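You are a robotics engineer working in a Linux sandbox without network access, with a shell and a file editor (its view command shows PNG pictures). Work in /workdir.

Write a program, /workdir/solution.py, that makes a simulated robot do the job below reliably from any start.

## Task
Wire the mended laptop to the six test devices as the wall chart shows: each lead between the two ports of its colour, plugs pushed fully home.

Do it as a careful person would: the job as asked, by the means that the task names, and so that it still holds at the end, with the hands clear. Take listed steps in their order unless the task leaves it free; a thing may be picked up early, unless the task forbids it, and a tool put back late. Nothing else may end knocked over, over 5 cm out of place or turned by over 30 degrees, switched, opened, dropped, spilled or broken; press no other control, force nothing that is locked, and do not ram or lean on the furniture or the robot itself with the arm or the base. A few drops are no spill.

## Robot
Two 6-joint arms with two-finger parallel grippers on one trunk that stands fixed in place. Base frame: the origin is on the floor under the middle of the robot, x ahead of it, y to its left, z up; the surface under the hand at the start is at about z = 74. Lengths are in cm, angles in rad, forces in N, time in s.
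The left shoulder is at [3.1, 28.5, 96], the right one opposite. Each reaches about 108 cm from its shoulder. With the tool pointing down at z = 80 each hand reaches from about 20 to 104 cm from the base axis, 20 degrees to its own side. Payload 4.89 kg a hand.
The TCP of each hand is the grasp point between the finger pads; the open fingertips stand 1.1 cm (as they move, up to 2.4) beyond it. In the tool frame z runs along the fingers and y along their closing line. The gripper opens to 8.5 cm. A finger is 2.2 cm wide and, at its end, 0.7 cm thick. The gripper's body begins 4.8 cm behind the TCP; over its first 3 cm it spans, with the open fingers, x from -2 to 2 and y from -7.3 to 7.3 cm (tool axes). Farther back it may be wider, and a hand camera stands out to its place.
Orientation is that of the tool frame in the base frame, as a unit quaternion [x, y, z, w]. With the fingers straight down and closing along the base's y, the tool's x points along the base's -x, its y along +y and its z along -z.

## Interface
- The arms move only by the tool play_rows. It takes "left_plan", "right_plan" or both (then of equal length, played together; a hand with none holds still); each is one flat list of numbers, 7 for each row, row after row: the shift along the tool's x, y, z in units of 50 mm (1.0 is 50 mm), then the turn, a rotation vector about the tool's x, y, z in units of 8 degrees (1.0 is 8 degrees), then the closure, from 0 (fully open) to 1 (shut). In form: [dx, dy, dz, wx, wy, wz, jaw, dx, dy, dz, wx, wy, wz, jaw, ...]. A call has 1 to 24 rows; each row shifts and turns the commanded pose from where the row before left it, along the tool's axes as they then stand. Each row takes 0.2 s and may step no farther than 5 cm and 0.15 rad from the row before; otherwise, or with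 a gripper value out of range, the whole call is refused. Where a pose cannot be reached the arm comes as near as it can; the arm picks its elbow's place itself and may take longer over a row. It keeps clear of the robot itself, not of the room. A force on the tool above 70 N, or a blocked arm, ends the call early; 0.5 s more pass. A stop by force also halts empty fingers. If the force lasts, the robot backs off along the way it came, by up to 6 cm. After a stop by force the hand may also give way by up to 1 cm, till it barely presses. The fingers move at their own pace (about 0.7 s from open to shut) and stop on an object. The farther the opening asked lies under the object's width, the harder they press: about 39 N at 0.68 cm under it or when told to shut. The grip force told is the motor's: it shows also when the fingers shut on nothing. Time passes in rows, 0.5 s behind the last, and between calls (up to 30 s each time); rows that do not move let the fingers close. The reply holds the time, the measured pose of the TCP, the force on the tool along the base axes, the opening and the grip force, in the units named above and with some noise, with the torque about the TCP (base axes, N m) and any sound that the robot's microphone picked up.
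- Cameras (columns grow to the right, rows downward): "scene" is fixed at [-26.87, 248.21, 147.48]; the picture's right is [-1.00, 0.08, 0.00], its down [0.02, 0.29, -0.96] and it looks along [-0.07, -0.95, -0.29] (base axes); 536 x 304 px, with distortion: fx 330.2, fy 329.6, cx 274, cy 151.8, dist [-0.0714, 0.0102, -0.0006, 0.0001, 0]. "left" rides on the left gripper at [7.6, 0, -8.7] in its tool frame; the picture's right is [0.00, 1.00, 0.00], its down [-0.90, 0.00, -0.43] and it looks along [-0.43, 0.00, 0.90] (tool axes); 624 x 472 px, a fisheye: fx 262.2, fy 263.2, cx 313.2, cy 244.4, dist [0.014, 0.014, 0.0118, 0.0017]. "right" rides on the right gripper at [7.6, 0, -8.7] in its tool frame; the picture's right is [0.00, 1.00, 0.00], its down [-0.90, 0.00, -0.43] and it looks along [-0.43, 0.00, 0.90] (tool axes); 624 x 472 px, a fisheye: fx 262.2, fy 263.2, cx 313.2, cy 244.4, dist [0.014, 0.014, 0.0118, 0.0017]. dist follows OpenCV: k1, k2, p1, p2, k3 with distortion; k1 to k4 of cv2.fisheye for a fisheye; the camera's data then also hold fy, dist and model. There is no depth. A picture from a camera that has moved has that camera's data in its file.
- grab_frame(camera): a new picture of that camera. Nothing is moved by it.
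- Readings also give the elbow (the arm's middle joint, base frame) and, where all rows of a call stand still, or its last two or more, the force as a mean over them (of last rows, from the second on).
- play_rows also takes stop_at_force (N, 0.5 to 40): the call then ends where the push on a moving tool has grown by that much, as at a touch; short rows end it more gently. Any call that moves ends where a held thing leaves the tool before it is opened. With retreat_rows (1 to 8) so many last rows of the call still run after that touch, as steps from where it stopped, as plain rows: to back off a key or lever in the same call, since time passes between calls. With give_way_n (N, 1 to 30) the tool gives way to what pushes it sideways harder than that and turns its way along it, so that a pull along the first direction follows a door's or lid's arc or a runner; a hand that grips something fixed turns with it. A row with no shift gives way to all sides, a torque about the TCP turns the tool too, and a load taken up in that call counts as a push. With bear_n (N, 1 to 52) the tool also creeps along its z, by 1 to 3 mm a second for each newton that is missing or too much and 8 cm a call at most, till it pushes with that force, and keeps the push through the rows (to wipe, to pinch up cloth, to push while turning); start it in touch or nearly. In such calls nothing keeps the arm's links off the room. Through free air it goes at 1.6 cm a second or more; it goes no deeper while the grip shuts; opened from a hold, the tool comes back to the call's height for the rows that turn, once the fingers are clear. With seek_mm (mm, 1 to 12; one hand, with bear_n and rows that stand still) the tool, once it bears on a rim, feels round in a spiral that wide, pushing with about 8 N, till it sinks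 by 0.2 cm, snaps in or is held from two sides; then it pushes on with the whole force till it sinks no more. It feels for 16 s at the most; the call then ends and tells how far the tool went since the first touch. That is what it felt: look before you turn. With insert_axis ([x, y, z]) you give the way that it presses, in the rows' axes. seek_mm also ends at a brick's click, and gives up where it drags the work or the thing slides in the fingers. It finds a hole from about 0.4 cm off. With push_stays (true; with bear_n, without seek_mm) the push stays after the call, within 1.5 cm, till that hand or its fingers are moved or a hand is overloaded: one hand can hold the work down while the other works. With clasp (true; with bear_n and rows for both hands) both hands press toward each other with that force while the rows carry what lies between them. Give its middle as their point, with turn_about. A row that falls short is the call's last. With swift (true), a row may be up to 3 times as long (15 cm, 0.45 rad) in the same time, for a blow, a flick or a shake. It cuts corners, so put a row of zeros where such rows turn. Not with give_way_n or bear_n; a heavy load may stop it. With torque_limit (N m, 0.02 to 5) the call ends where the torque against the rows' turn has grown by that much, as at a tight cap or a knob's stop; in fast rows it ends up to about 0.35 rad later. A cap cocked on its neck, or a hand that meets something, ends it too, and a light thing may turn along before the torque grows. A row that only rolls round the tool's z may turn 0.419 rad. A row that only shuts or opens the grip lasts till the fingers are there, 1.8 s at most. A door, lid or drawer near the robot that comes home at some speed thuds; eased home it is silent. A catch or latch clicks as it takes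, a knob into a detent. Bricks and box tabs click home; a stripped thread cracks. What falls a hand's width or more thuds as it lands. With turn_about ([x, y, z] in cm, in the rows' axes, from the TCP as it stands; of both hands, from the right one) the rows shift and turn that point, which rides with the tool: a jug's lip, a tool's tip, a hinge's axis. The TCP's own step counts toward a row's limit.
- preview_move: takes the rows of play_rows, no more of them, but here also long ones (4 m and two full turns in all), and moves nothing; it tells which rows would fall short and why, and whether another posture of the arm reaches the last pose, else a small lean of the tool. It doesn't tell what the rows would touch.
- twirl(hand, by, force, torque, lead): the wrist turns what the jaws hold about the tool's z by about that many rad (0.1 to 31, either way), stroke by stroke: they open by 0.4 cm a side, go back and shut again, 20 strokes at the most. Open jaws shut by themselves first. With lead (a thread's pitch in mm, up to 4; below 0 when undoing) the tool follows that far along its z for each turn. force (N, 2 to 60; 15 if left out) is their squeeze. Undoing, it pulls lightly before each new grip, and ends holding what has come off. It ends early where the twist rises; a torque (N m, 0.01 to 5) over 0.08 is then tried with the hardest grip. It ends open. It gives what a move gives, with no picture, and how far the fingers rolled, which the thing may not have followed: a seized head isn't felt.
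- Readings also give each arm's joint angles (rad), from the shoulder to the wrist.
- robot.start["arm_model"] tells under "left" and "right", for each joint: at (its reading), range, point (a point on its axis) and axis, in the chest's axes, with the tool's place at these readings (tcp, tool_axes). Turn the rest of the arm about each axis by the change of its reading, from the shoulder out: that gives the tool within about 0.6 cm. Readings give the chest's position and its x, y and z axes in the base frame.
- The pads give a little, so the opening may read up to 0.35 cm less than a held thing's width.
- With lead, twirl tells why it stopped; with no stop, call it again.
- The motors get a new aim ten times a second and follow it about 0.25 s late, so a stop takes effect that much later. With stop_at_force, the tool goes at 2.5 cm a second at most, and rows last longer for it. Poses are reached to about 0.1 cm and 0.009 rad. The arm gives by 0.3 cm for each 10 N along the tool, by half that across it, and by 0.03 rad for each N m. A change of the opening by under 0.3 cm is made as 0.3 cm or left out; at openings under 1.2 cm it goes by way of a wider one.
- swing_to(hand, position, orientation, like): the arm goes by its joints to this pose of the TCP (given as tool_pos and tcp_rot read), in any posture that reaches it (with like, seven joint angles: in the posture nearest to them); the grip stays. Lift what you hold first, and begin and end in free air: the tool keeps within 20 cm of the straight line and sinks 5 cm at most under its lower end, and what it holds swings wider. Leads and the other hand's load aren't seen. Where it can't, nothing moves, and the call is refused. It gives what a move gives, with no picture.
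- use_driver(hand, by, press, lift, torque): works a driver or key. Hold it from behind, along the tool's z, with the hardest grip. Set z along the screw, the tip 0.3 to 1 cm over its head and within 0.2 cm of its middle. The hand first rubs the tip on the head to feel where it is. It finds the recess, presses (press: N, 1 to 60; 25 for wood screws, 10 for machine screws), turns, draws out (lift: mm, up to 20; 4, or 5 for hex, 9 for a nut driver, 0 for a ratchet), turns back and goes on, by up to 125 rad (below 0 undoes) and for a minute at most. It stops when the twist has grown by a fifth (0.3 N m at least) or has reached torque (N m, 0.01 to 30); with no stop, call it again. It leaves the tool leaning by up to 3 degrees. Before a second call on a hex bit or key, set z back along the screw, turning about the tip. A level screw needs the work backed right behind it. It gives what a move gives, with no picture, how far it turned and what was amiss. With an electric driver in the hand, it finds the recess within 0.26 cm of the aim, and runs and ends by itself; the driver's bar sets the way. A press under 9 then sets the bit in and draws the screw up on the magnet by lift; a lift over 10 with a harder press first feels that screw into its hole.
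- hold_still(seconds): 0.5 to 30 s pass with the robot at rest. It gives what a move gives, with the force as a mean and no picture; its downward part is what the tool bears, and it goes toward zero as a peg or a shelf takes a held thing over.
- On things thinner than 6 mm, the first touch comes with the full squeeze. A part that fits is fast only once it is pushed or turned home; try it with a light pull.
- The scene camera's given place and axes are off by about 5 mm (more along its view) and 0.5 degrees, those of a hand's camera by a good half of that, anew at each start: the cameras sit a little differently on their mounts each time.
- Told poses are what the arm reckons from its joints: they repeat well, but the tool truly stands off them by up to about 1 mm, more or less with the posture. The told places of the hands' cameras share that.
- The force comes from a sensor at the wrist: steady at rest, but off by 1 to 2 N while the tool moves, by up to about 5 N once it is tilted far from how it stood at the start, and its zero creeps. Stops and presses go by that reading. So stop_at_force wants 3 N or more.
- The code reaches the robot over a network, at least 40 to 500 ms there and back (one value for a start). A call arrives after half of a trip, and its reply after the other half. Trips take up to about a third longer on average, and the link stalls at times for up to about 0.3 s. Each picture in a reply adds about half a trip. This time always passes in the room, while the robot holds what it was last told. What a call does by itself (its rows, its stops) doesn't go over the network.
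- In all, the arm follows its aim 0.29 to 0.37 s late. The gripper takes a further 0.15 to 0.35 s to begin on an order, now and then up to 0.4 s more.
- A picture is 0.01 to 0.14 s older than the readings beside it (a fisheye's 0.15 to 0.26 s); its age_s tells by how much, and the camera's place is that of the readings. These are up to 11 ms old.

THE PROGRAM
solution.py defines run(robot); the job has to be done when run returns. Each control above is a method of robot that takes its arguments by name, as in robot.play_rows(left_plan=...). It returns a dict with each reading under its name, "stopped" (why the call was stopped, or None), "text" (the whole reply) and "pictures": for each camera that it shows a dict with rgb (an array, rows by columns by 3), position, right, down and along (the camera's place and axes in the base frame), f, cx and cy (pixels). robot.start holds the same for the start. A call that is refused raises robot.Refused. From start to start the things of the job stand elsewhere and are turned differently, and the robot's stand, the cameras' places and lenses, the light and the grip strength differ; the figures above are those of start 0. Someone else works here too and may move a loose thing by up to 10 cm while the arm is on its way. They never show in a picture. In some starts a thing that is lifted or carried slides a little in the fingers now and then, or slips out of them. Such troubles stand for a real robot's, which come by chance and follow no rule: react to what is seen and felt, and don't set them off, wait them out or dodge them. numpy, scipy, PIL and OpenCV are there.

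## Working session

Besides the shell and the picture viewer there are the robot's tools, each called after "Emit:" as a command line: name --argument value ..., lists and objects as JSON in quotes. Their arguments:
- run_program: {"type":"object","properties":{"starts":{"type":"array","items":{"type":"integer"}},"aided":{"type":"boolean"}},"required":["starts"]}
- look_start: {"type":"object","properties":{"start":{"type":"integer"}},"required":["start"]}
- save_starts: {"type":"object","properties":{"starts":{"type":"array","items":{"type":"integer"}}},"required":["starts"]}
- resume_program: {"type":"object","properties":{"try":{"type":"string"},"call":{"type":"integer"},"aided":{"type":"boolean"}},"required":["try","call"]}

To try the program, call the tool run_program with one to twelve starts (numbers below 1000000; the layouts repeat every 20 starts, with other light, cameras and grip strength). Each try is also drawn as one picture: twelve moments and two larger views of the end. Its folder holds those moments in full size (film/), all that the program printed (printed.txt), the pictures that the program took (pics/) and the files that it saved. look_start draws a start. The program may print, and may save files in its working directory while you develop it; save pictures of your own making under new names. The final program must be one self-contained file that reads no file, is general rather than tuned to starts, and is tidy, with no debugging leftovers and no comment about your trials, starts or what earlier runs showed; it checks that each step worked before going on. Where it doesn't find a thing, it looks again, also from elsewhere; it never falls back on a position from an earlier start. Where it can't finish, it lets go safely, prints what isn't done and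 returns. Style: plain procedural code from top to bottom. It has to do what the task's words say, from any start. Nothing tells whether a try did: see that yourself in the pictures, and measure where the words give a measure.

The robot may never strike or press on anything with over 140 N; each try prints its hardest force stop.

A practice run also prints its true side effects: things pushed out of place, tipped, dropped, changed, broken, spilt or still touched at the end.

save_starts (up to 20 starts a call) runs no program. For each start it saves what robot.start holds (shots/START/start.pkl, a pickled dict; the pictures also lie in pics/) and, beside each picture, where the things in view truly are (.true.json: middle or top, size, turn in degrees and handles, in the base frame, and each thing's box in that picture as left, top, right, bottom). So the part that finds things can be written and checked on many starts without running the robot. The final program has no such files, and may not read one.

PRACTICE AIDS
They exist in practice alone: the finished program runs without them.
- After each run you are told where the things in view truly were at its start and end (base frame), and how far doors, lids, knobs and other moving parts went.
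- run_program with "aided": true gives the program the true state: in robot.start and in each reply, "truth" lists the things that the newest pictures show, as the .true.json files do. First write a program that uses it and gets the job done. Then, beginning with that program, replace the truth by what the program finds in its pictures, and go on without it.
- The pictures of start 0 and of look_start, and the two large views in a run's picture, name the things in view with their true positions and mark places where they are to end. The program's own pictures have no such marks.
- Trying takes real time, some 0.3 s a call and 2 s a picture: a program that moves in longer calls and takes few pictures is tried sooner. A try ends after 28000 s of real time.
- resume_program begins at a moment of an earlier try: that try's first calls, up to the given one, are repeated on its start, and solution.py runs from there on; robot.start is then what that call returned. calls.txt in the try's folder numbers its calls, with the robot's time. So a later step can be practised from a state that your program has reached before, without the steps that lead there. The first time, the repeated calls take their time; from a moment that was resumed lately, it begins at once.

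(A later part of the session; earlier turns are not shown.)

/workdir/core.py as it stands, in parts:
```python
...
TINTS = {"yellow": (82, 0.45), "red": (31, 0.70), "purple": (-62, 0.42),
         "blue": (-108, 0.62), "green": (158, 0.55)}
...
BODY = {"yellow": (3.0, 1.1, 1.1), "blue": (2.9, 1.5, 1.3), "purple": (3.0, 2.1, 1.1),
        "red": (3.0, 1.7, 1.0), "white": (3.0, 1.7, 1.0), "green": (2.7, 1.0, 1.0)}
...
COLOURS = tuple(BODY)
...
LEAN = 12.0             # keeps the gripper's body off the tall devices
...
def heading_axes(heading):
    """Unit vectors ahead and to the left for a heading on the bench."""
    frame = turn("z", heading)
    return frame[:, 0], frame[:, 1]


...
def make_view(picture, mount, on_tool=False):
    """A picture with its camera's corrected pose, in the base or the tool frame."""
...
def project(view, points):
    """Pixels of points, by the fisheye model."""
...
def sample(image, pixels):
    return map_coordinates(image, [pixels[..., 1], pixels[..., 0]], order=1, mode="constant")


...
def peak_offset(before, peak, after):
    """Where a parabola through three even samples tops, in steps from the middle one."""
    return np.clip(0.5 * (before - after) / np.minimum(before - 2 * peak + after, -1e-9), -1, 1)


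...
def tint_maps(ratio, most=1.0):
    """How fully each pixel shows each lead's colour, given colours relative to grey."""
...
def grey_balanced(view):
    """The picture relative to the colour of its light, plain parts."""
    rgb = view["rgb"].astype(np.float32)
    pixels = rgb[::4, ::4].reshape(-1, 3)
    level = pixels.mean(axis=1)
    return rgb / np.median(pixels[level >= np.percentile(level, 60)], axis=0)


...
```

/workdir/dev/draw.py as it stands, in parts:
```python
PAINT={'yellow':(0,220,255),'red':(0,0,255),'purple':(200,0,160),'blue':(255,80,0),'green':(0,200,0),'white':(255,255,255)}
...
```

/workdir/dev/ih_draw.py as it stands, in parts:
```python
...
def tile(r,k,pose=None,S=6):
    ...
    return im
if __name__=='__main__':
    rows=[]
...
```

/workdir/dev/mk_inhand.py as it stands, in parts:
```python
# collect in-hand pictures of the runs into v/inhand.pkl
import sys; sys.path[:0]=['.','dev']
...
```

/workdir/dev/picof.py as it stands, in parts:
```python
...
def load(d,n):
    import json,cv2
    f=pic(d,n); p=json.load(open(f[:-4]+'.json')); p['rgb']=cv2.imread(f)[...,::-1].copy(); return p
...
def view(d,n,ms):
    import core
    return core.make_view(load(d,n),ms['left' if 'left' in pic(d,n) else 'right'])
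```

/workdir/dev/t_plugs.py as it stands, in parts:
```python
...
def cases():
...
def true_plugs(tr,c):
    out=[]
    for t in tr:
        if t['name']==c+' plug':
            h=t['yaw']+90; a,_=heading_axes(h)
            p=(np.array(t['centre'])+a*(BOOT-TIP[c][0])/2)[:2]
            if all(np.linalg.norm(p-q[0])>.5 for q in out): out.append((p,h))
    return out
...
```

View /workdir/v/m.png

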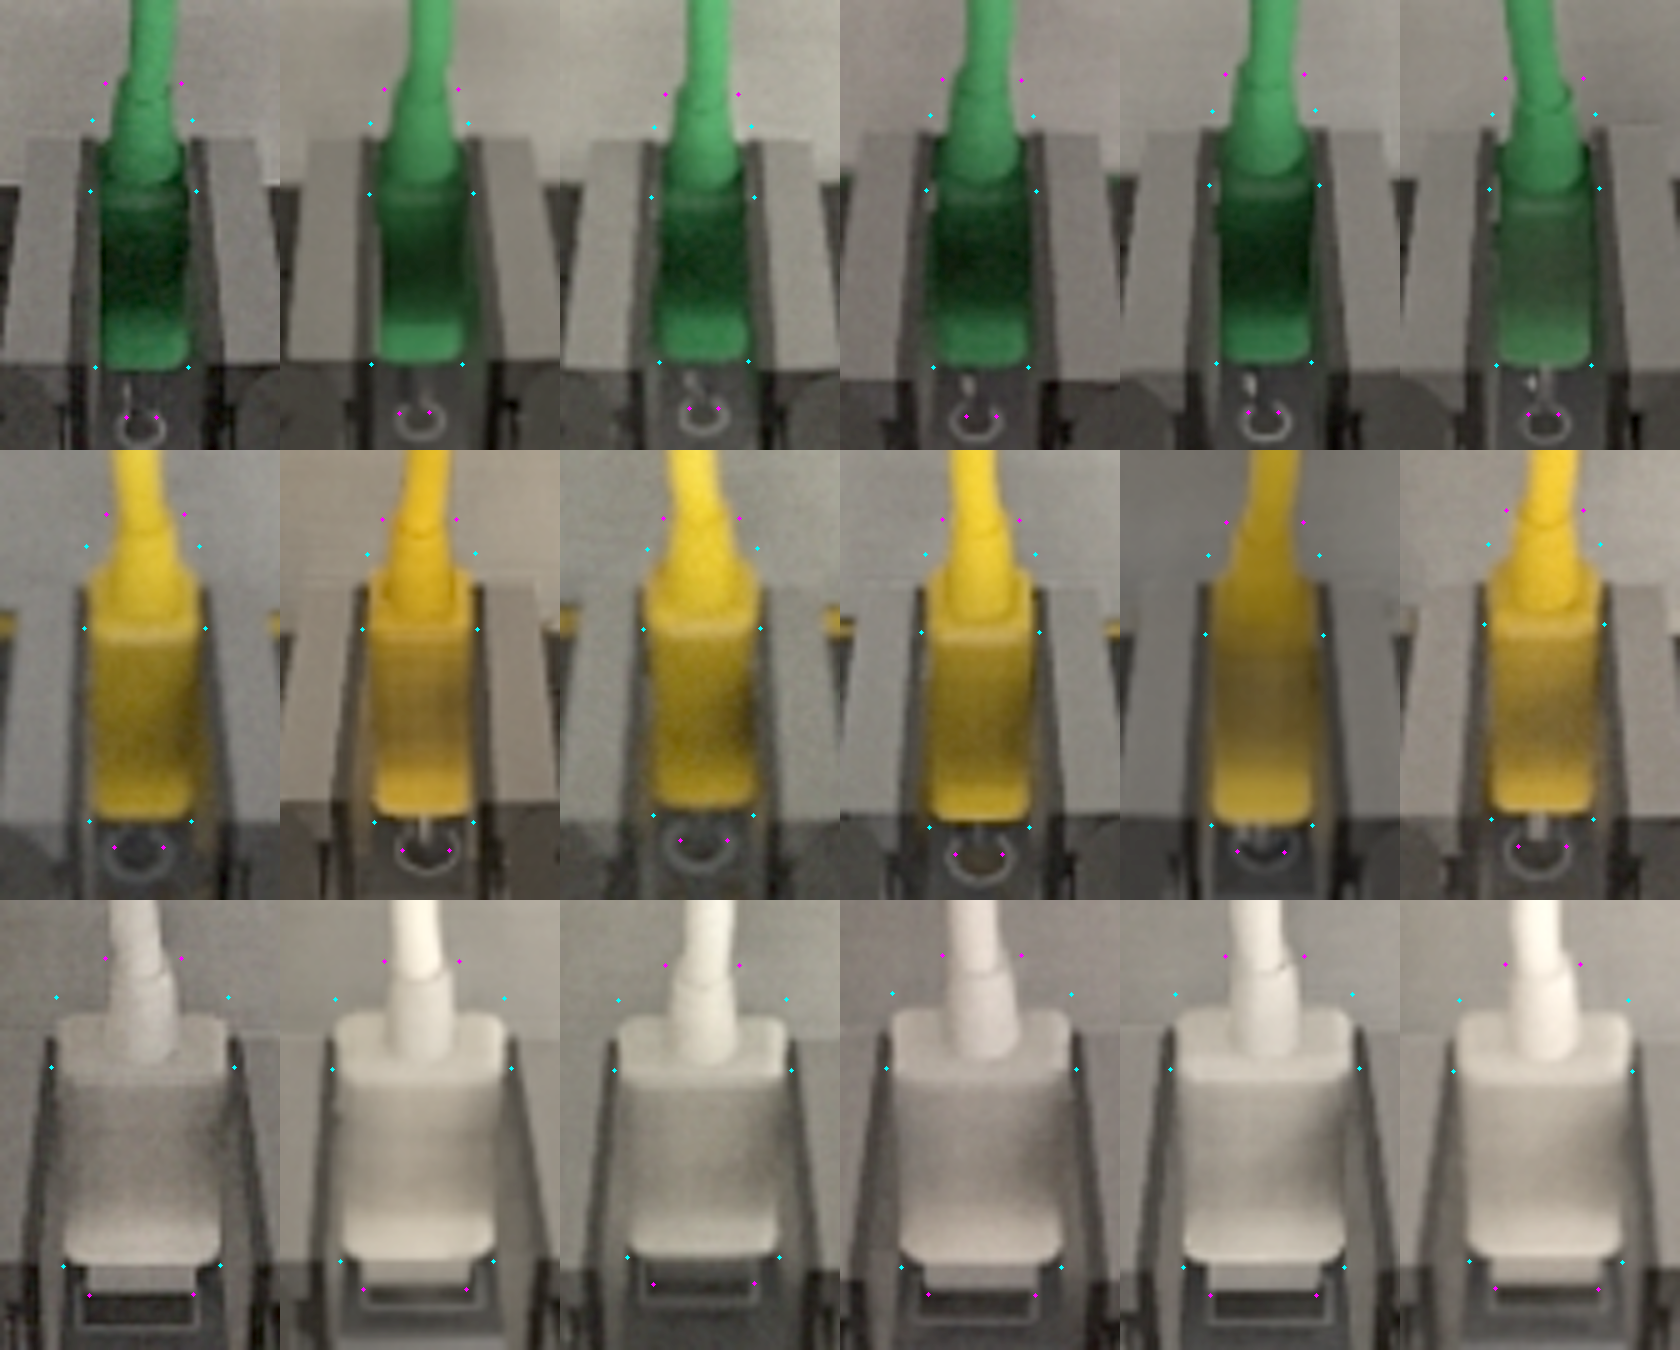

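```bash
cd /workdir && cat > dev/ih_feat.py <<'EOF'
import sys; sys.path[:0]=['.','dev']
import numpy as np, cv2, core, pickle
from core import *
np.set_printoptions(precision=2,suppress=True,linewidth=200)
D=pickle.load(open('v/inhand.pkl','rb'))
def frame(r):
    a=r['ahead']/np.linalg.norm(r['ahead']); return r['centre']*[1,0,1],a,np.cross([0,1,0],a)*-np.sign(np.cross([0,1,0],a)[2])
def grad(view):
    im=np.log(gaussian_filter(view['rgb'].astype(float),(0.7,0.7,0))+25)
    gy,gx=np.gradient(im,axis=(0,1))
    return np.linalg.norm(gy,axis=2),np.linalg.norm(gx,axis=2),gy.mean(2)
if __name__=='__main__':
  import matplotlib; matplotlib.use('Agg'); import matplotlib.pyplot as plt
  fig,ax=plt.subplots(6,3,figsize=(18,16))
  for i,c in enumerate(COLOURS):
    L,W,H=BODY[c]
    for r in D:
        if r['colour']!=c or r['kind']!='run': continue
        v=make_view(r['pics'][1],r['mount'],on_tool=True); gy,gx,sy=grad(v)
        cen,a,up=frame(r); ds=np.arange(-10,10.1,.25)
        for j,(aa,uu,ys) in enumerate(((L/2,H/2,np.linspace(-1,1,7)*(W/2-.2)),(-L/2,H/2,np.linspace(-1,1,7)*(W/2-.15)),(-L/2,-H/2,np.r_[-1,1][:,None]*np.linspace(min(.5,W/2-.12),W/2-.1,3)))):
            p=project(v,cen+aa*a+uu*up+np.ravel(ys)[:,None]*[0,1,0])
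            prof=sample(sy if j==1 else gy,p[None]+ds[:,None,None]*[0,1]).mean(1)
            ax[i,j].plot(ds,prof); ax[i,j].set_title(c+' '+('front','crease','rear')[j]); ax[i,j].grid(True)
  plt.tight_layout(); plt.savefig('v/m.png',dpi=80)
EOF
python dev/ih_feat.py
```

```text
Traceback (most recent call last):
  File "/workdir/dev/ih_feat.py", line 13, in <module>
    import matplotlib; matplotlib.use('Agg'); import matplotlib.pyplot as plt
    ^^^^^^^^^^^^^^^^^
ModuleNotFoundError: No module named 'matplotlib'
```

View /workdir/v/m.png

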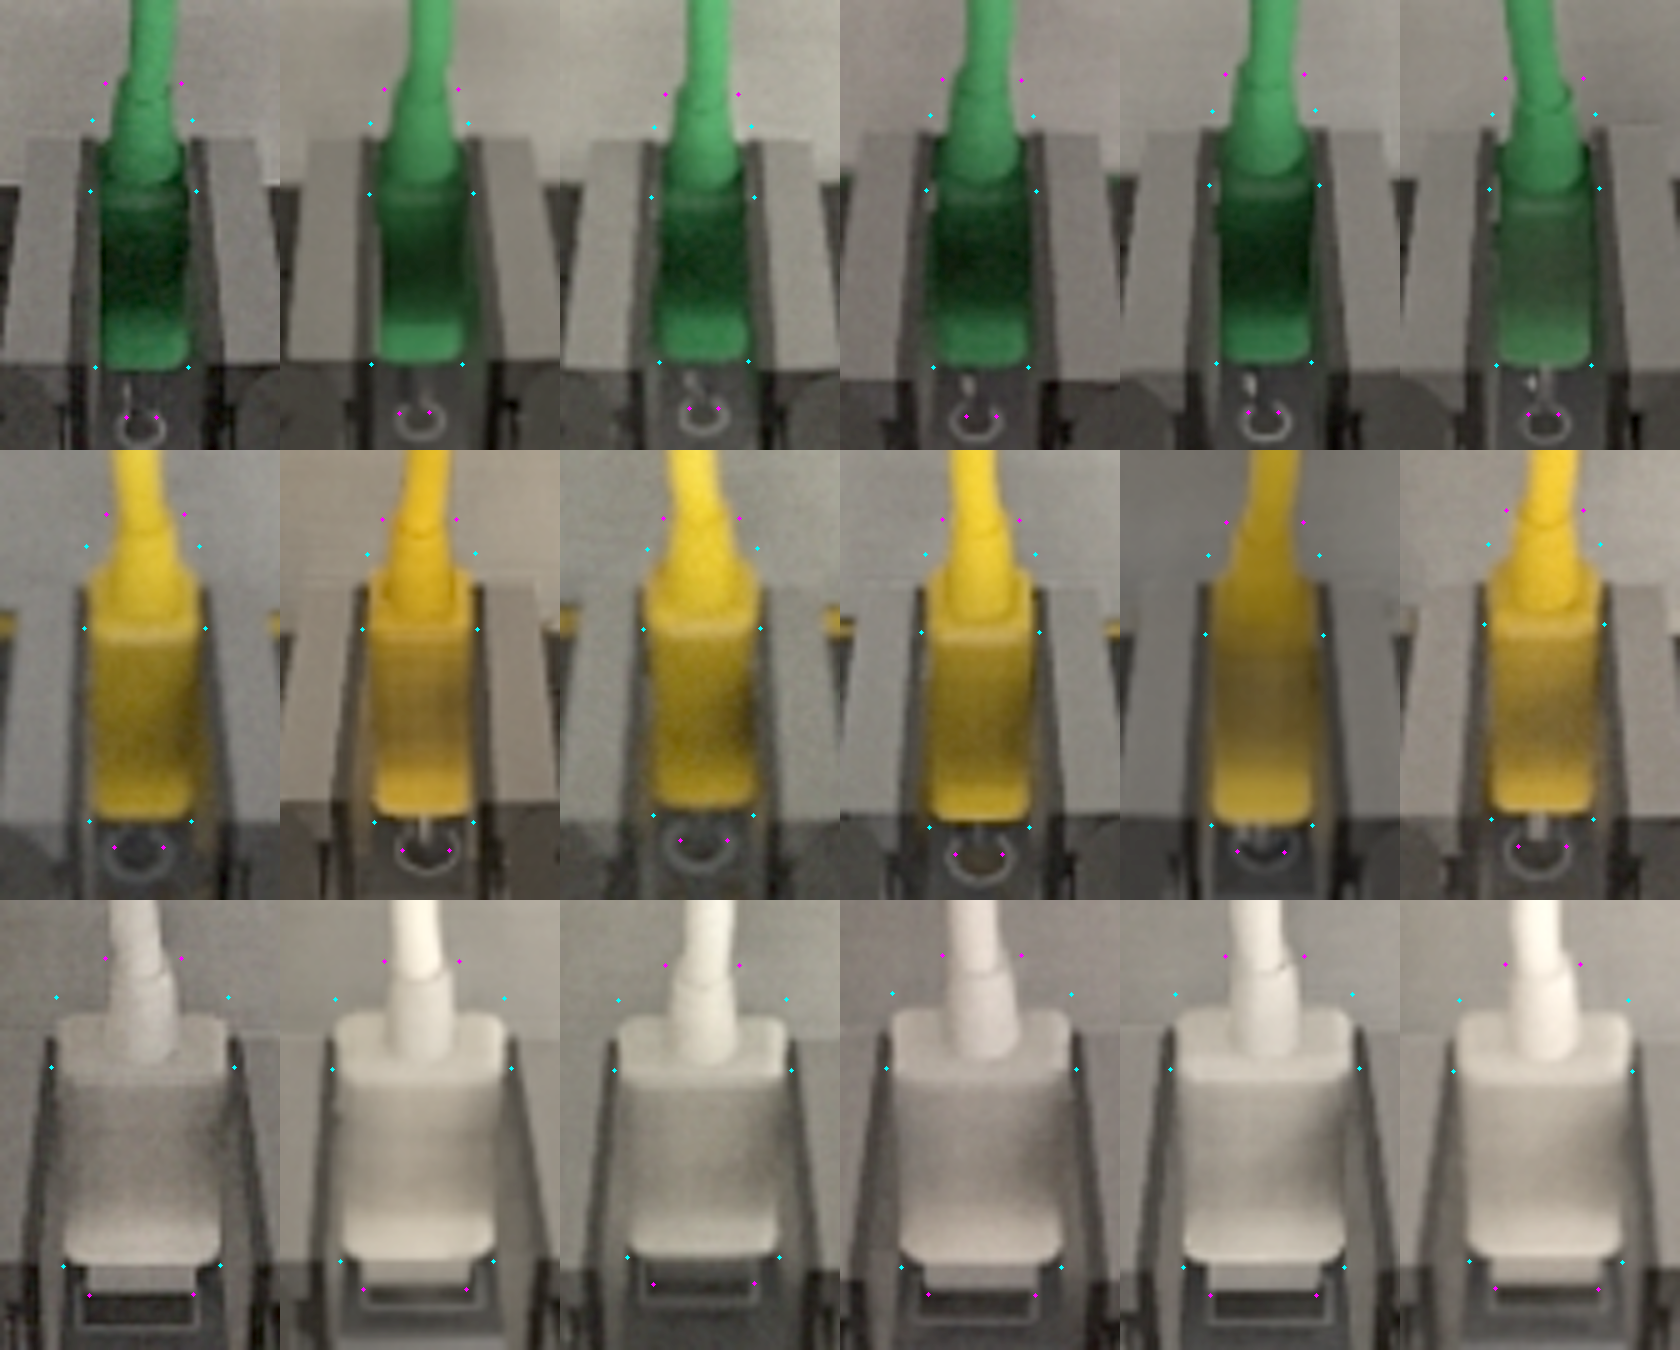

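```bash
cd /workdir && python - <<'EOF'
s=open('dev/ih_feat.py').read()
s=s[:s.index("if __name__")]+'''if __name__=='__main__':
  img=np.full((6*170,3*420,3),255,np.uint8); rng=np.random.default_rng(0)
  for i,c in enumerate(COLOURS):
    L,W,H=BODY[c]
    for j in range(3):
        cv2.putText(img,c+' '+('front','crease','rear')[j],(j*420+5,i*170+15),0,.5,(0,0,0))
        for t in (-5,0,5): cv2.line(img,(j*420+210+t*20,i*170+20),(j*420+210+t*20,i*170+165),(200,200,200))
    for r in D:
        if r['colour']!=c or r['kind']!='run': continue
        v=make_view(r['pics'][1],r['mount'],on_tool=True); gy,gx,sy=grad(v)
        cen,a,up=frame(r); ds=np.arange(-10,10.1,.25); col=[int(x) for x in rng.integers(0,220,3)]
        for j,(aa,uu,ys) in enumerate(((L/2,H/2,np.linspace(-1,1,7)*(W/2-.2)),(-L/2,H/2,np.linspace(-1,1,7)*(W/2-.15)),(-L/2,-H/2,np.r_[-1,1][:,None]*np.linspace(min(.5,W/2-.12),W/2-.1,3)))):
            p=project(v,cen+aa*a+uu*up+np.ravel(ys)[:,None]*[0,1,0])
            prof=sample(sy if j==1 else gy,p[None]+ds[:,None,None]*[0,1]).mean(1)
            y=(i*170+70-prof*700) if j==1 else (i*170+165-prof*300)
            cv2.polylines(img,[np.int32(np.c_[j*420+210+ds*20,y])],False,col,1,cv2.LINE_AA)
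  cv2.imwrite('v/m.png',img)
'''
open('dev/ih_feat.py','w').write(s)
EOF
python dev/ih_feat.py
```

```text
(no output)
```

View /workdir/v/m.png

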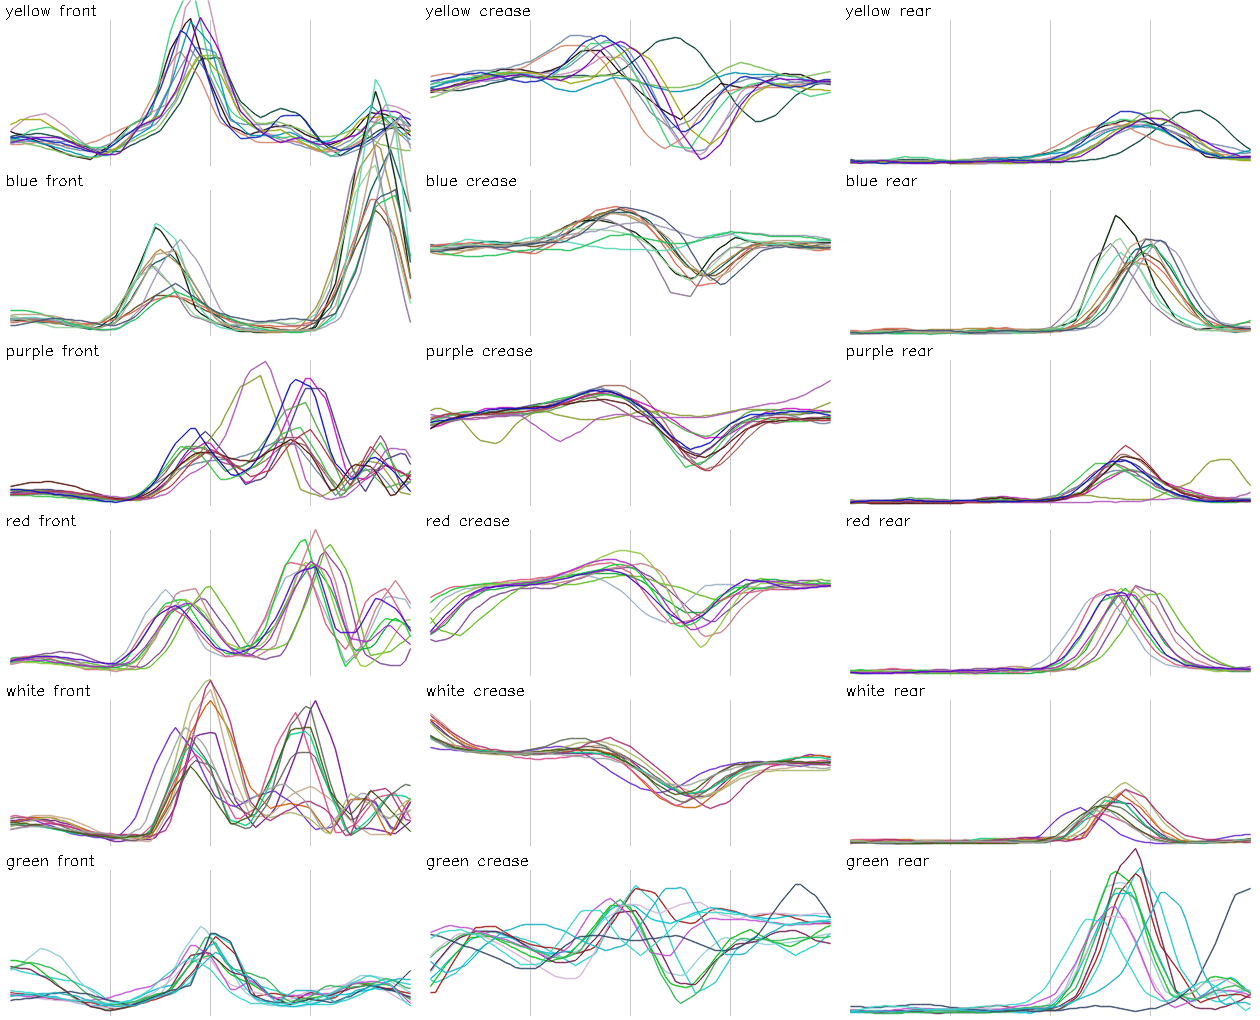

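```bash
cd /workdir
cat dev/t_plugs.py | head -40; cat dev/draw.py; ls shots/0 shots/0/pics; python - <<'EOF'
import json,glob
t=json.load(open(sorted(glob.glob('/workdir/shots/0/pics/*scene.true.json'))[0]))
print(type(t), str(t)[:1200])
EOF
```

```text
import pickle,numpy as np,sys,time,json,os
sys.path.insert(0,'/workdir')
from core import *
def cases():
    f='/workdir/v/cases.pkl'
    if os.path.exists(f): return pickle.load(open(f,'rb'))
    C=[]
    for s in (1,2,5,12,14,16):
        L=pickle.load(open(f'/workdir/runs/007_start{s}/log.pkl','rb'))
        ms=[fit_mount(p) for p in L['first']]
        rack=find_rack([make_view(p,m) for p,m in zip(L['first'],ms)])
        tr=[t for k in L if k[0]=='truth' for t in (L[k]['things'] if isinstance(L[k],dict) else L[k])]
        for h in ('right','left'):
            for k in (0,1): C.append((f'top{s}{h}{k}',make_view(L['top',h,k],ms[['right','left'].index(h)]),rack,tr))
    for s in range(60):
        st=pickle.load(open(f'/workdir/shots/{s}/start.pkl','rb'))
        tr=[t for h in ('left','right','scene') for t in json.load(open(f'/workdir/shots/{s}/pics/000_{h}.true.json'))['things']]
        vs=[]
        for h in ('right','left'):
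            p=st['pictures'][h]; m=fit_mount(p)
            if m is None: print('no mount',s,h); m=np.zeros(7)
            vs.append(make_view(p,m))
        rack=find_rack(vs)
        if rack is None: rack={'origin':np.array([max(73.2,max(t['centre'][0] for t in tr if 'plug' in t['name'])+4),0,74.]),'heading':0.}
        for h,v in zip(('right','left'),vs): C.append((f'shot{s}{h}',v,rack,tr))
    pickle.dump(C,open(f,'wb')); return C
def true_plugs(tr,c):
    out=[]
    for t in tr:
        if t['name']==c+' plug':
            h=t['yaw']+90; a,_=heading_axes(h)
            p=(np.array(t['centre'])+a*(BOOT-TIP[c][0])/2)[:2]
            if all(np.linalg.norm(p-q[0])>.5 for q in out): out.append((p,h))
    return out
if __name__=='__main__':
    R={c:[] for c in COLOURS}; t0=time.time(); C=cases()
    for name,v,rack,tr in C:
        sc=scan_bench(v,rack)
        for c in COLOURS:
            P=find_plugs(sc,c); T=true_plugs(tr,c)
PAINT={'yellow':(0,220,255),'red':(0,0,255),'purple':(200,0,160),'blue':(255,80,0),'green':(0,200,0),'white':(255,255,255)}
def draw_scan(sc,rack,plugs,k=2):
    im=np.clip(sum(sc['maps'][c][...,None]*np.array(PAINT[c]) for c in PAINT)+40*sc['seen'][...,None],0,255).astype(np.uint8)
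    im=cv2.resize(im,None,fx=k,fy=k)
    px=lambda p:np.int32(np.round((np.asarray(p)[...,:2]-sc['corner'])/GRAIN*k+(k-1)/2))
    for p in plugs:
        L,w,_=BODY[p['colour']]; ok=is_free(sc,rack,p); col=(0,255,0) if ok else (0,128,255)
        for sgn in (-1,1):
            a,b=sgn*(w/2+.35),sgn*(w/2+PLAY+FINGER_THICK+.2)
            cv2.polylines(im,[px(lay_out([[-1.3,a],[1.3,a],[1.3,b],[-1.3,b]],grip_place(p),p['heading']))],True,col,1)
        cv2.polylines(im,[px(trace_cable(sc,p))],False,(255,255,0),1)
    return np.ascontiguousarray(np.rot90(im[::-1],1))
shots/0:
pics
start.pkl

shots/0/pics:
000_left.json
000_left.png
000_left.true.json
000_right.json
000_right.png
000_right.true.json
000_scene.json
000_scene.png
000_scene.true.json
<class 'dict'> {'time_s': 0.0, 'things': [{'name': 'yellow lead', 'centre': [49.7, 21.4, 74.3], 'corners': [[42.1, 21.5, 74.2], [44.3, 15.7, 74.2], [60.5, 22.7, 74.5], [57.8, 28.7, 74.5]], 'top_z': 74.6, 'box': [127, 159, 155, 165]}, {'name': 'yellow plug', 'centre': [62.5, 23.6, 74.5], 'size': [1.1, 1.1, 4.8], 'yaw': -65.0, 'tilt': 90, 'foot_top_z': [74.0, 75.1]}, {'name': 'yellow plug', 'centre': [59.8, 29.6, 74.5], 'size': [1.1, 1.1, 4.8], 'yaw': -65.0, 'tilt': 90, 'foot_top_z': [74.0, 75.1]}, {'name': 'blue lead', 'centre': [52.5, 0.0, 74.4], 'corners': [[45.4, 3.6, 74.2], [45.0, -2.8, 74.5], [63.0, -3.1, 74.7], [62.9, 2.9, 74.6]], 'top_z': 74.8, 'box': [135, 150, 159, 154]}, {'name': 'blue plug', 'centre': [65.3, -3.2, 74.7], 'size': [1.5, 1.3, 5.0], 'yaw': -94.0, 'tilt': 90, 'foot_top_z': [74.0, 75.3]}, {'name': 'blue plug', 'centre': [65.2, 3.0, 74.6], 'size': [1.5, 1.3, 5.0], 'yaw': -87.0, 'tilt': 90, 'foot_top_z': [74.0, 75.3]}, {'name': 'purple lead', 'centre': [49.3, 11.3, 74.4], 'corners': [[41.9, 8.7, 74.2], [59.0, 8.2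, 74.5], [60.4, 14.0, 74.6], [41.5, 14.0, 74.4]], 'top_z': 74.6, 'box': [131, 155, 159, 159]}, {'name': 'purple plug', 'centre': [61.2, 8.3, 74.5], 'size': [2.1, 1.1, 4
```

```bash
cd /workdir && cat > dev/layouts.py <<'EOF'
import sys; sys.path[:0]=['.','dev']
from t_plugs import *
exec(open('dev/draw.py').read())
tiles=[];K=3.6
for s in range(20):
    tr=[t for h in ('left','right','scene') for t in json.load(open(f'shots/{s}/pics/000_{h}.true.json'))['things']]
    if s==0: print({t['name'] for t in tr})
    lap=[t for t in tr if 'laptop' in t['name']][0]
    if s==0: print(lap); x0=lap['centre'][0]-73.2; y0=lap['centre'][1]+9.0
    o=np.array([lap['centre'][0]-x0,lap['centre'][1]-y0])
    im=np.full((int(48*K),int(104*K),3),60,np.uint8)
    px=lambda p:np.int32(np.c_[52-(np.atleast_2d(p)[:,1]-o[1]),2-(np.atleast_2d(p)[:,0]-o[0])]*K)
    for c,ys in dict(yellow=(10,38.5),blue=(6,22),purple=(2,30.2),red=(-2,-30.2),white=(-6,-22),green=(-10,-38.5)).items():
        for y in ys: cv2.circle(im,tuple(px(o+[0,y])[0]),4,PAINT[c],-1)
        for t in tr:
            if t['name']==c+' lead': cv2.polylines(im,[px(np.array(t['corners']))],True,PAINT[c],1); break
        for p,h in true_plugs(tr,c):
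            a=heading_axes(h)[0][:2]; cv2.line(im,tuple(px(p-1.5*a)[0]),tuple(px(p+2*a)[0]),PAINT[c],4)
    cv2.putText(im,f'{s} x={o[0]:.0f} y={o[1]:.0f}',(3,165),0,.45,(255,255,255)); im[:,-2:]=0; im[-2:]=0
    tiles.append(im)
cv2.imwrite('v/m.png',np.vstack([np.hstack(tiles[i:i+4]) for i in range(0,20,4)]))
EOF
python dev/layouts.py
```

```text
{'purple plug', 'white plug', 'red lead', 'blue lead', 'blue plug', 'white lead', 'green lead', 'purple lead', 'yellow plug', 'yellow lead', 'red plug'}Traceback (most recent call last):
  File "/workdir/dev/layouts.py", line 8, in <module>
    lap=[t for t in tr if 'laptop' in t['name']][0]
        ~~~~~~~~~~~~~~~~~~~~~~~~~~~~~~~~~~~~~~~~^^^
IndexError: list index out of range
```

View /workdir/v/m.png

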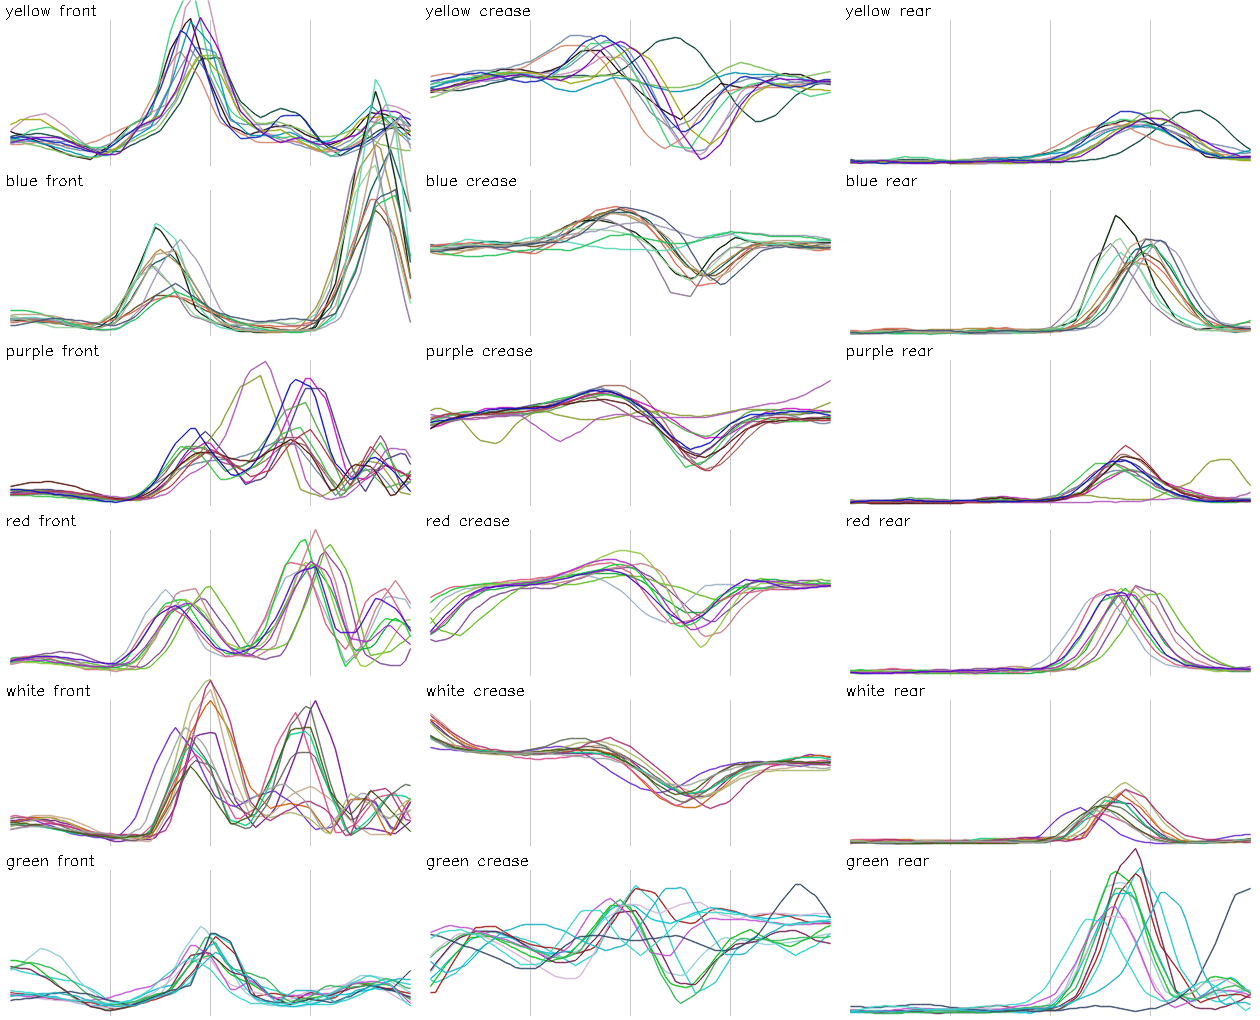

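```bash
cd /workdir && python - <<'EOF'
s=open('dev/layouts.py').read()
a=s.index("    if s==0: print({"); b=s.index("    im=np.full")
s=s[:a]+"""    rs=[C[f'shot{k}right'] for k in (s,s+20,s+40)]; rs=[r for r in rs if 'ports' in r] or rs
    o=rs[0]['origin'][:2]
"""+s[b:]
s=s.replace("tiles=[];","C={c[0]:c[2] for c in cases()};tiles=[];")
open('dev/layouts.py','w').write(s)
EOF
python dev/layouts.py && cp v/m.png v/layouts.png
```

```text
(no output)
```

View /workdir/v/layouts.png

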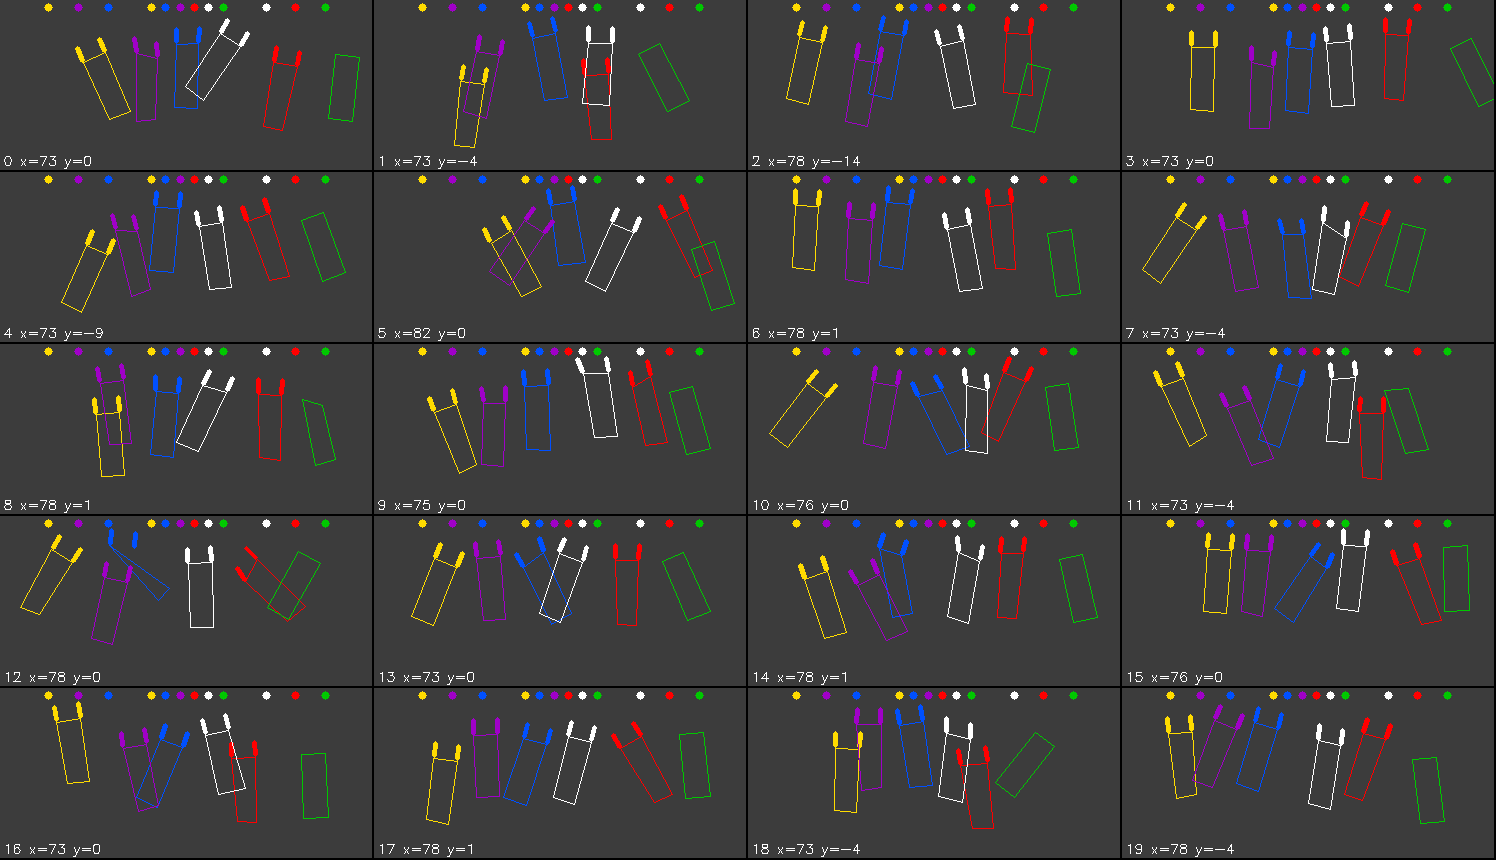

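```bash
cd /workdir && cat > dev/ih_fit.py <<'EOF'
import sys; sys.path[:0]=['.','dev']
import numpy as np, cv2, core, pickle
from core import *
np.set_printoptions(precision=2,suppress=True,linewidth=200)
D=pickle.load(open('v/inhand.pkl','rb'))
def lead_image(view,colour,mode):
    ratio=gaussian_filter(grey_balanced(view),(0.6,0.6,0))
    if colour=='white': return np.log(ratio.mean(axis=2)+0.3)
    if mode=='tint': return tint_maps(ratio,most=1.0)[colour]
    if mode=='tint2': return tint_maps(ratio,most=1.5)[colour]
    red,green,blue=np.moveaxis(ratio,-1,0); h=math.radians(TINTS[colour][0])
    c=((red-green)/2**.5*math.cos(h)+(red+green-2*blue)/6**.5*math.sin(h))/TINTS[colour][1]
    return c if mode=='lin' else c/(ratio.mean(axis=2)+0.3)
def edges(view,colour,centre,a,up,mode):
    L,W,H=BODY[colour]; im=lead_image(view,colour,mode); out=[]
    for sgn in (1,-1):
        ys=np.linspace(-1,1,6)*(W/2-.25) if sgn>0 and colour!='white' else np.r_[-1,1][:,None]*(W/2-np.array([.1,.15,.2]) if sgn<0 else W/2-np.array([.15,.2,.25]))
        p=project(view,centre+sgn*(L/2*a+H/2*up)+np.ravel(ys)[:,None]*[0,1,0])
        steps=np.arange(-13,13.01,.25)
        prof=sample(im,p[None]+steps[:,None,None]*[0,-sgn]).mean(1)
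        rise=prof[8:]-prof[:-8]; b=np.clip(rise.argmax(),1,len(rise)-2)
        out+=[steps[4+b]+.25*peak_offset(*rise[b-1:b+2]),rise[b]]
    return out
if __name__=='__main__':
  for c in COLOURS:
    for mode in ('tint','tint2','lin','half') if c!='white' else ('x',):
      s=f'{c:7s}{mode:6s}'
      for kind,k in (('run',1),('cal',1)):
        E=[]
        for r in D:
            if r['colour']!=c or r['kind']!=kind: continue
            v=make_view(r['pics'][k],r['mount'],on_tool=True)
            a=r['ahead']/np.linalg.norm(r['ahead']); up=np.cross([0,1,0],a); up*=-np.sign(up[2])
            E.append(edges(v,c,r['centre']*[1,0,1],a,up,mode))
        E=np.array(E); ln=E[:,0]+E[:,2]; mad=lambda x:1.48*np.median(abs(x-np.median(x)))
        s+=f' | {kind} front {np.median(E[:,0]):.1f}±{mad(E[:,0]):.1f} rear {np.median(E[:,2]):.1f}±{mad(E[:,2]):.1f} len {np.median(ln):.1f}±{mad(ln):.2f} out {np.round(ln-np.median(ln),0)[abs(ln-np.median(ln))>1.6]} min {E[:,1].min():.2f},{E[:,3].min():.2f}'
      print(s)
EOF
python dev/ih_fit.py
```

```text
yellow tint   | run front -0.4±0.7 rear 2.6±1.1 len 1.9±0.40 out [2.] min 0.85,0.33 | cal front 0.1±0.8 rear 2.8±1.1 len 3.2±0.41 out [] min 0.63,0.25
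yellow tint2  | run front -0.2±0.5 rear 2.8±0.6 len 2.7±0.58 out [2.] min 1.05,0.56 | cal front 0.8±0.4 rear 3.4±0.9 len 4.0±0.54 out [] min 0.81,0.45
yellow lin    | run front 1.1±0.6 rear 3.7±0.9 len 4.8±0.27 out [2.] min 0.45,0.23 | cal front 1.2±0.8 rear 3.7±0.6 len 4.9±0.28 out [] min 0.32,0.24
yellow half   | run front 0.1±0.4 rear 3.7±1.1 len 3.8±0.67 out [2.] min 0.48,0.36 | cal front 1.3±0.7 rear 3.9±0.8 len 5.4±0.41 out [] min 0.54,0.33
blue   tint   | run front 1.9±0.8 rear 4.6±0.7 len 6.6±0.66 out [] min 0.59,0.52 | cal front 1.9±0.8 rear 5.2±1.1 len 6.8±0.46 out [] min 0.67,0.51
blue   tint2  | run front 2.6±0.4 rear 4.9±0.8 len 7.1±0.69 out [] min 0.63,0.52 | cal front 2.2±1.1 rear 5.4±0.8 len 7.5±0.73 out [] min 0.69,0.51
blue   lin    | run front 1.9±0.7 rear 4.5±0.7 len 6.3±0.41 out [] min 0.22,0.11 | cal front 1.8±0.8 rear 4.7±1.1 len 6.5±0.47 out [] min 0.17,0.09
blue   half   | run front 2.0±0.6 rear 4.8±0.7 len 6.8±0.67 out [] min 0.30,0.22 | cal front 1.9±0.9 rear 5.4±0.8 len 7.2±0.39 out [] min 0.31,0.24
purple tint   | run front 0.2±0.5 rear 3.9±0.5 len 3.9±0.82 out [5. 7.] min 0.50,0.59 | cal front 2.2±1.0 rear 2.9±1.1 len 5.0±0.55 out [2.] min 0.65,0.56
purple tint2  | run front 0.4±0.4 rear 4.5±0.6 len 4.7±0.44 out [4. 7.] min 0.50,0.61 | cal front 2.3±1.1 rear 3.2±1.6 len 5.5±0.34 out [2.] min 0.68,0.57
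purple lin    | run front 0.4±0.5 rear 4.0±0.8 len 4.7±0.28 out [4. 7.] min 0.22,0.17 | cal front 1.9±1.0 rear 2.8±1.3 len 4.5±0.59 out [] min 0.16,0.15
purple half   | run front 0.5±0.4 rear 4.3±0.6 len 4.8±0.52 out [4. 7.] min 0.27,0.27 | cal front 2.2±1.0 rear 3.1±1.7 len 5.3±0.52 out [-2.] min 0.29,0.25
red    tint   | run front 0.7±0.7 rear 3.4±0.9 len 4.1±0.35 out [] min 0.62,0.65 | cal front 1.0±0.8 rear 3.9±1.0 len 4.8±0.39 out [] min 0.65,0.56
red    tint2  | run front 1.2±1.0 rear 4.0±0.6 len 5.4±0.24 out [] min 0.81,0.83 | cal front 1.4±0.7 rear 4.1±1.1 len 5.6±0.46 out [] min 0.82,0.57
red    lin    | run front 0.9±0.6 rear 3.7±0.7 len 4.7±0.25 out [] min 0.22,0.20 | cal front 1.0±0.6 rear 3.7±0.8 len 4.7±0.54 out [] min 0.14,0.14
red    half   | run front 1.1±0.7 rear 4.0±0.6 len 5.2±0.27 out [] min 0.36,0.35 | cal front 1.4±0.7 rear 4.1±1.1 len 5.6±0.48 out [] min 0.31,0.24
white  x      | run front 0.8±0.3 rear 3.4±0.6 len 4.0±0.60 out [] min 0.44,0.11 | cal front -0.7±2.1 rear 3.1±2.8 len 0.9±6.93 out [  2. -12. -12.   4.  11.  -3.   3.   9.  -6.  -9.   2.  -7. -11.  -8.  -5.   3.] min 0.00,0.01
green  tint   | run front 0.0±0.5 rear 3.2±0.5 len 3.2±0.43 out [5.] min 0.52,0.22 | cal front 1.0±0.6 rear 3.1±0.6 len 3.9±0.35 out [] min 0.56,0.25
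green  tint2  | run front 0.3±0.6 rear 3.2±0.5 len 3.5±0.31 out [5. 2.] min 0.52,0.24 | cal front 1.3±0.3 rear 3.2±0.7 len 4.4±0.63 out [] min 0.56,0.26
green  lin    | run front 0.3±0.5 rear 3.1±0.8 len 3.3±0.18 out [5.] min 0.17,0.03 | cal front 0.6±0.4 rear 3.1±0.9 len 3.7±0.51 out [-2. -2.] min 0.11,0.03
green  half   | run front 0.1±0.3 rear 3.6±0.9 len 4.0±0.82 out [5.] min 0.23,0.12 | cal front 1.3±0.5 rear 3.4±0.8 len 4.3±0.61 out [] min 0.24,0.12
```

```bash
cd /workdir && python - <<'EOF'
import sys; sys.path[:0]=['.','dev']
from ih_draw import *
from ih_fit import edges
rs=[r for r in D if r['colour']=='white' and r['kind']=='cal']
rows=[np.hstack([tile(r,1,S=3) for r in rs[i:i+10]]) for i in range(0,len(rs),10)]
cv2.imwrite('v/m.png',np.vstack(rows)[...,::-1])
for r in rs:
    v=core.make_view(r['pics'][1],r['mount'],on_tool=True)
    a=r['ahead']/np.linalg.norm(r['ahead']); up=np.cross([0,1,0],a); up*=-np.sign(up[2])
    print(r['name'],r['lean'],np.round(edges(v,'white',r['centre']*[1,0,1],a,up,'x')[2:],2),end='; ')
EOF
```

```text
010_start14 12 [2.7  0.04]; 010_start14 20 [-12.     0.01]; 010_start14 4 [1.29 0.1 ]; 010_start14 -4 [1.48 0.1 ]; 010_start14 -12 [1.47 0.11]; 010_start29 12 [10.88  0.01]; 010_start29 20 [-2.71  0.02]; 010_start29 4 [3.2  0.02]; 010_start29 -4 [9.97 0.09]; 010_start29 -12 [4.23 0.09]; 010_start37 12 [12.    0.03]; 010_start37 20 [0.54 0.01]; 010_start37 4 [3.94 0.09]; 010_start37 -4 [3.   0.12]; 010_start37 -12 [3.39 0.09]; 010_start53 12 [2.18 0.03]; 010_start53 20 [-9.98  0.02]; 010_start53 4 [5.08 0.13]; 010_start53 -4 [6.25 0.12]; 010_start53 -12 [5.6  0.09]; 
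```

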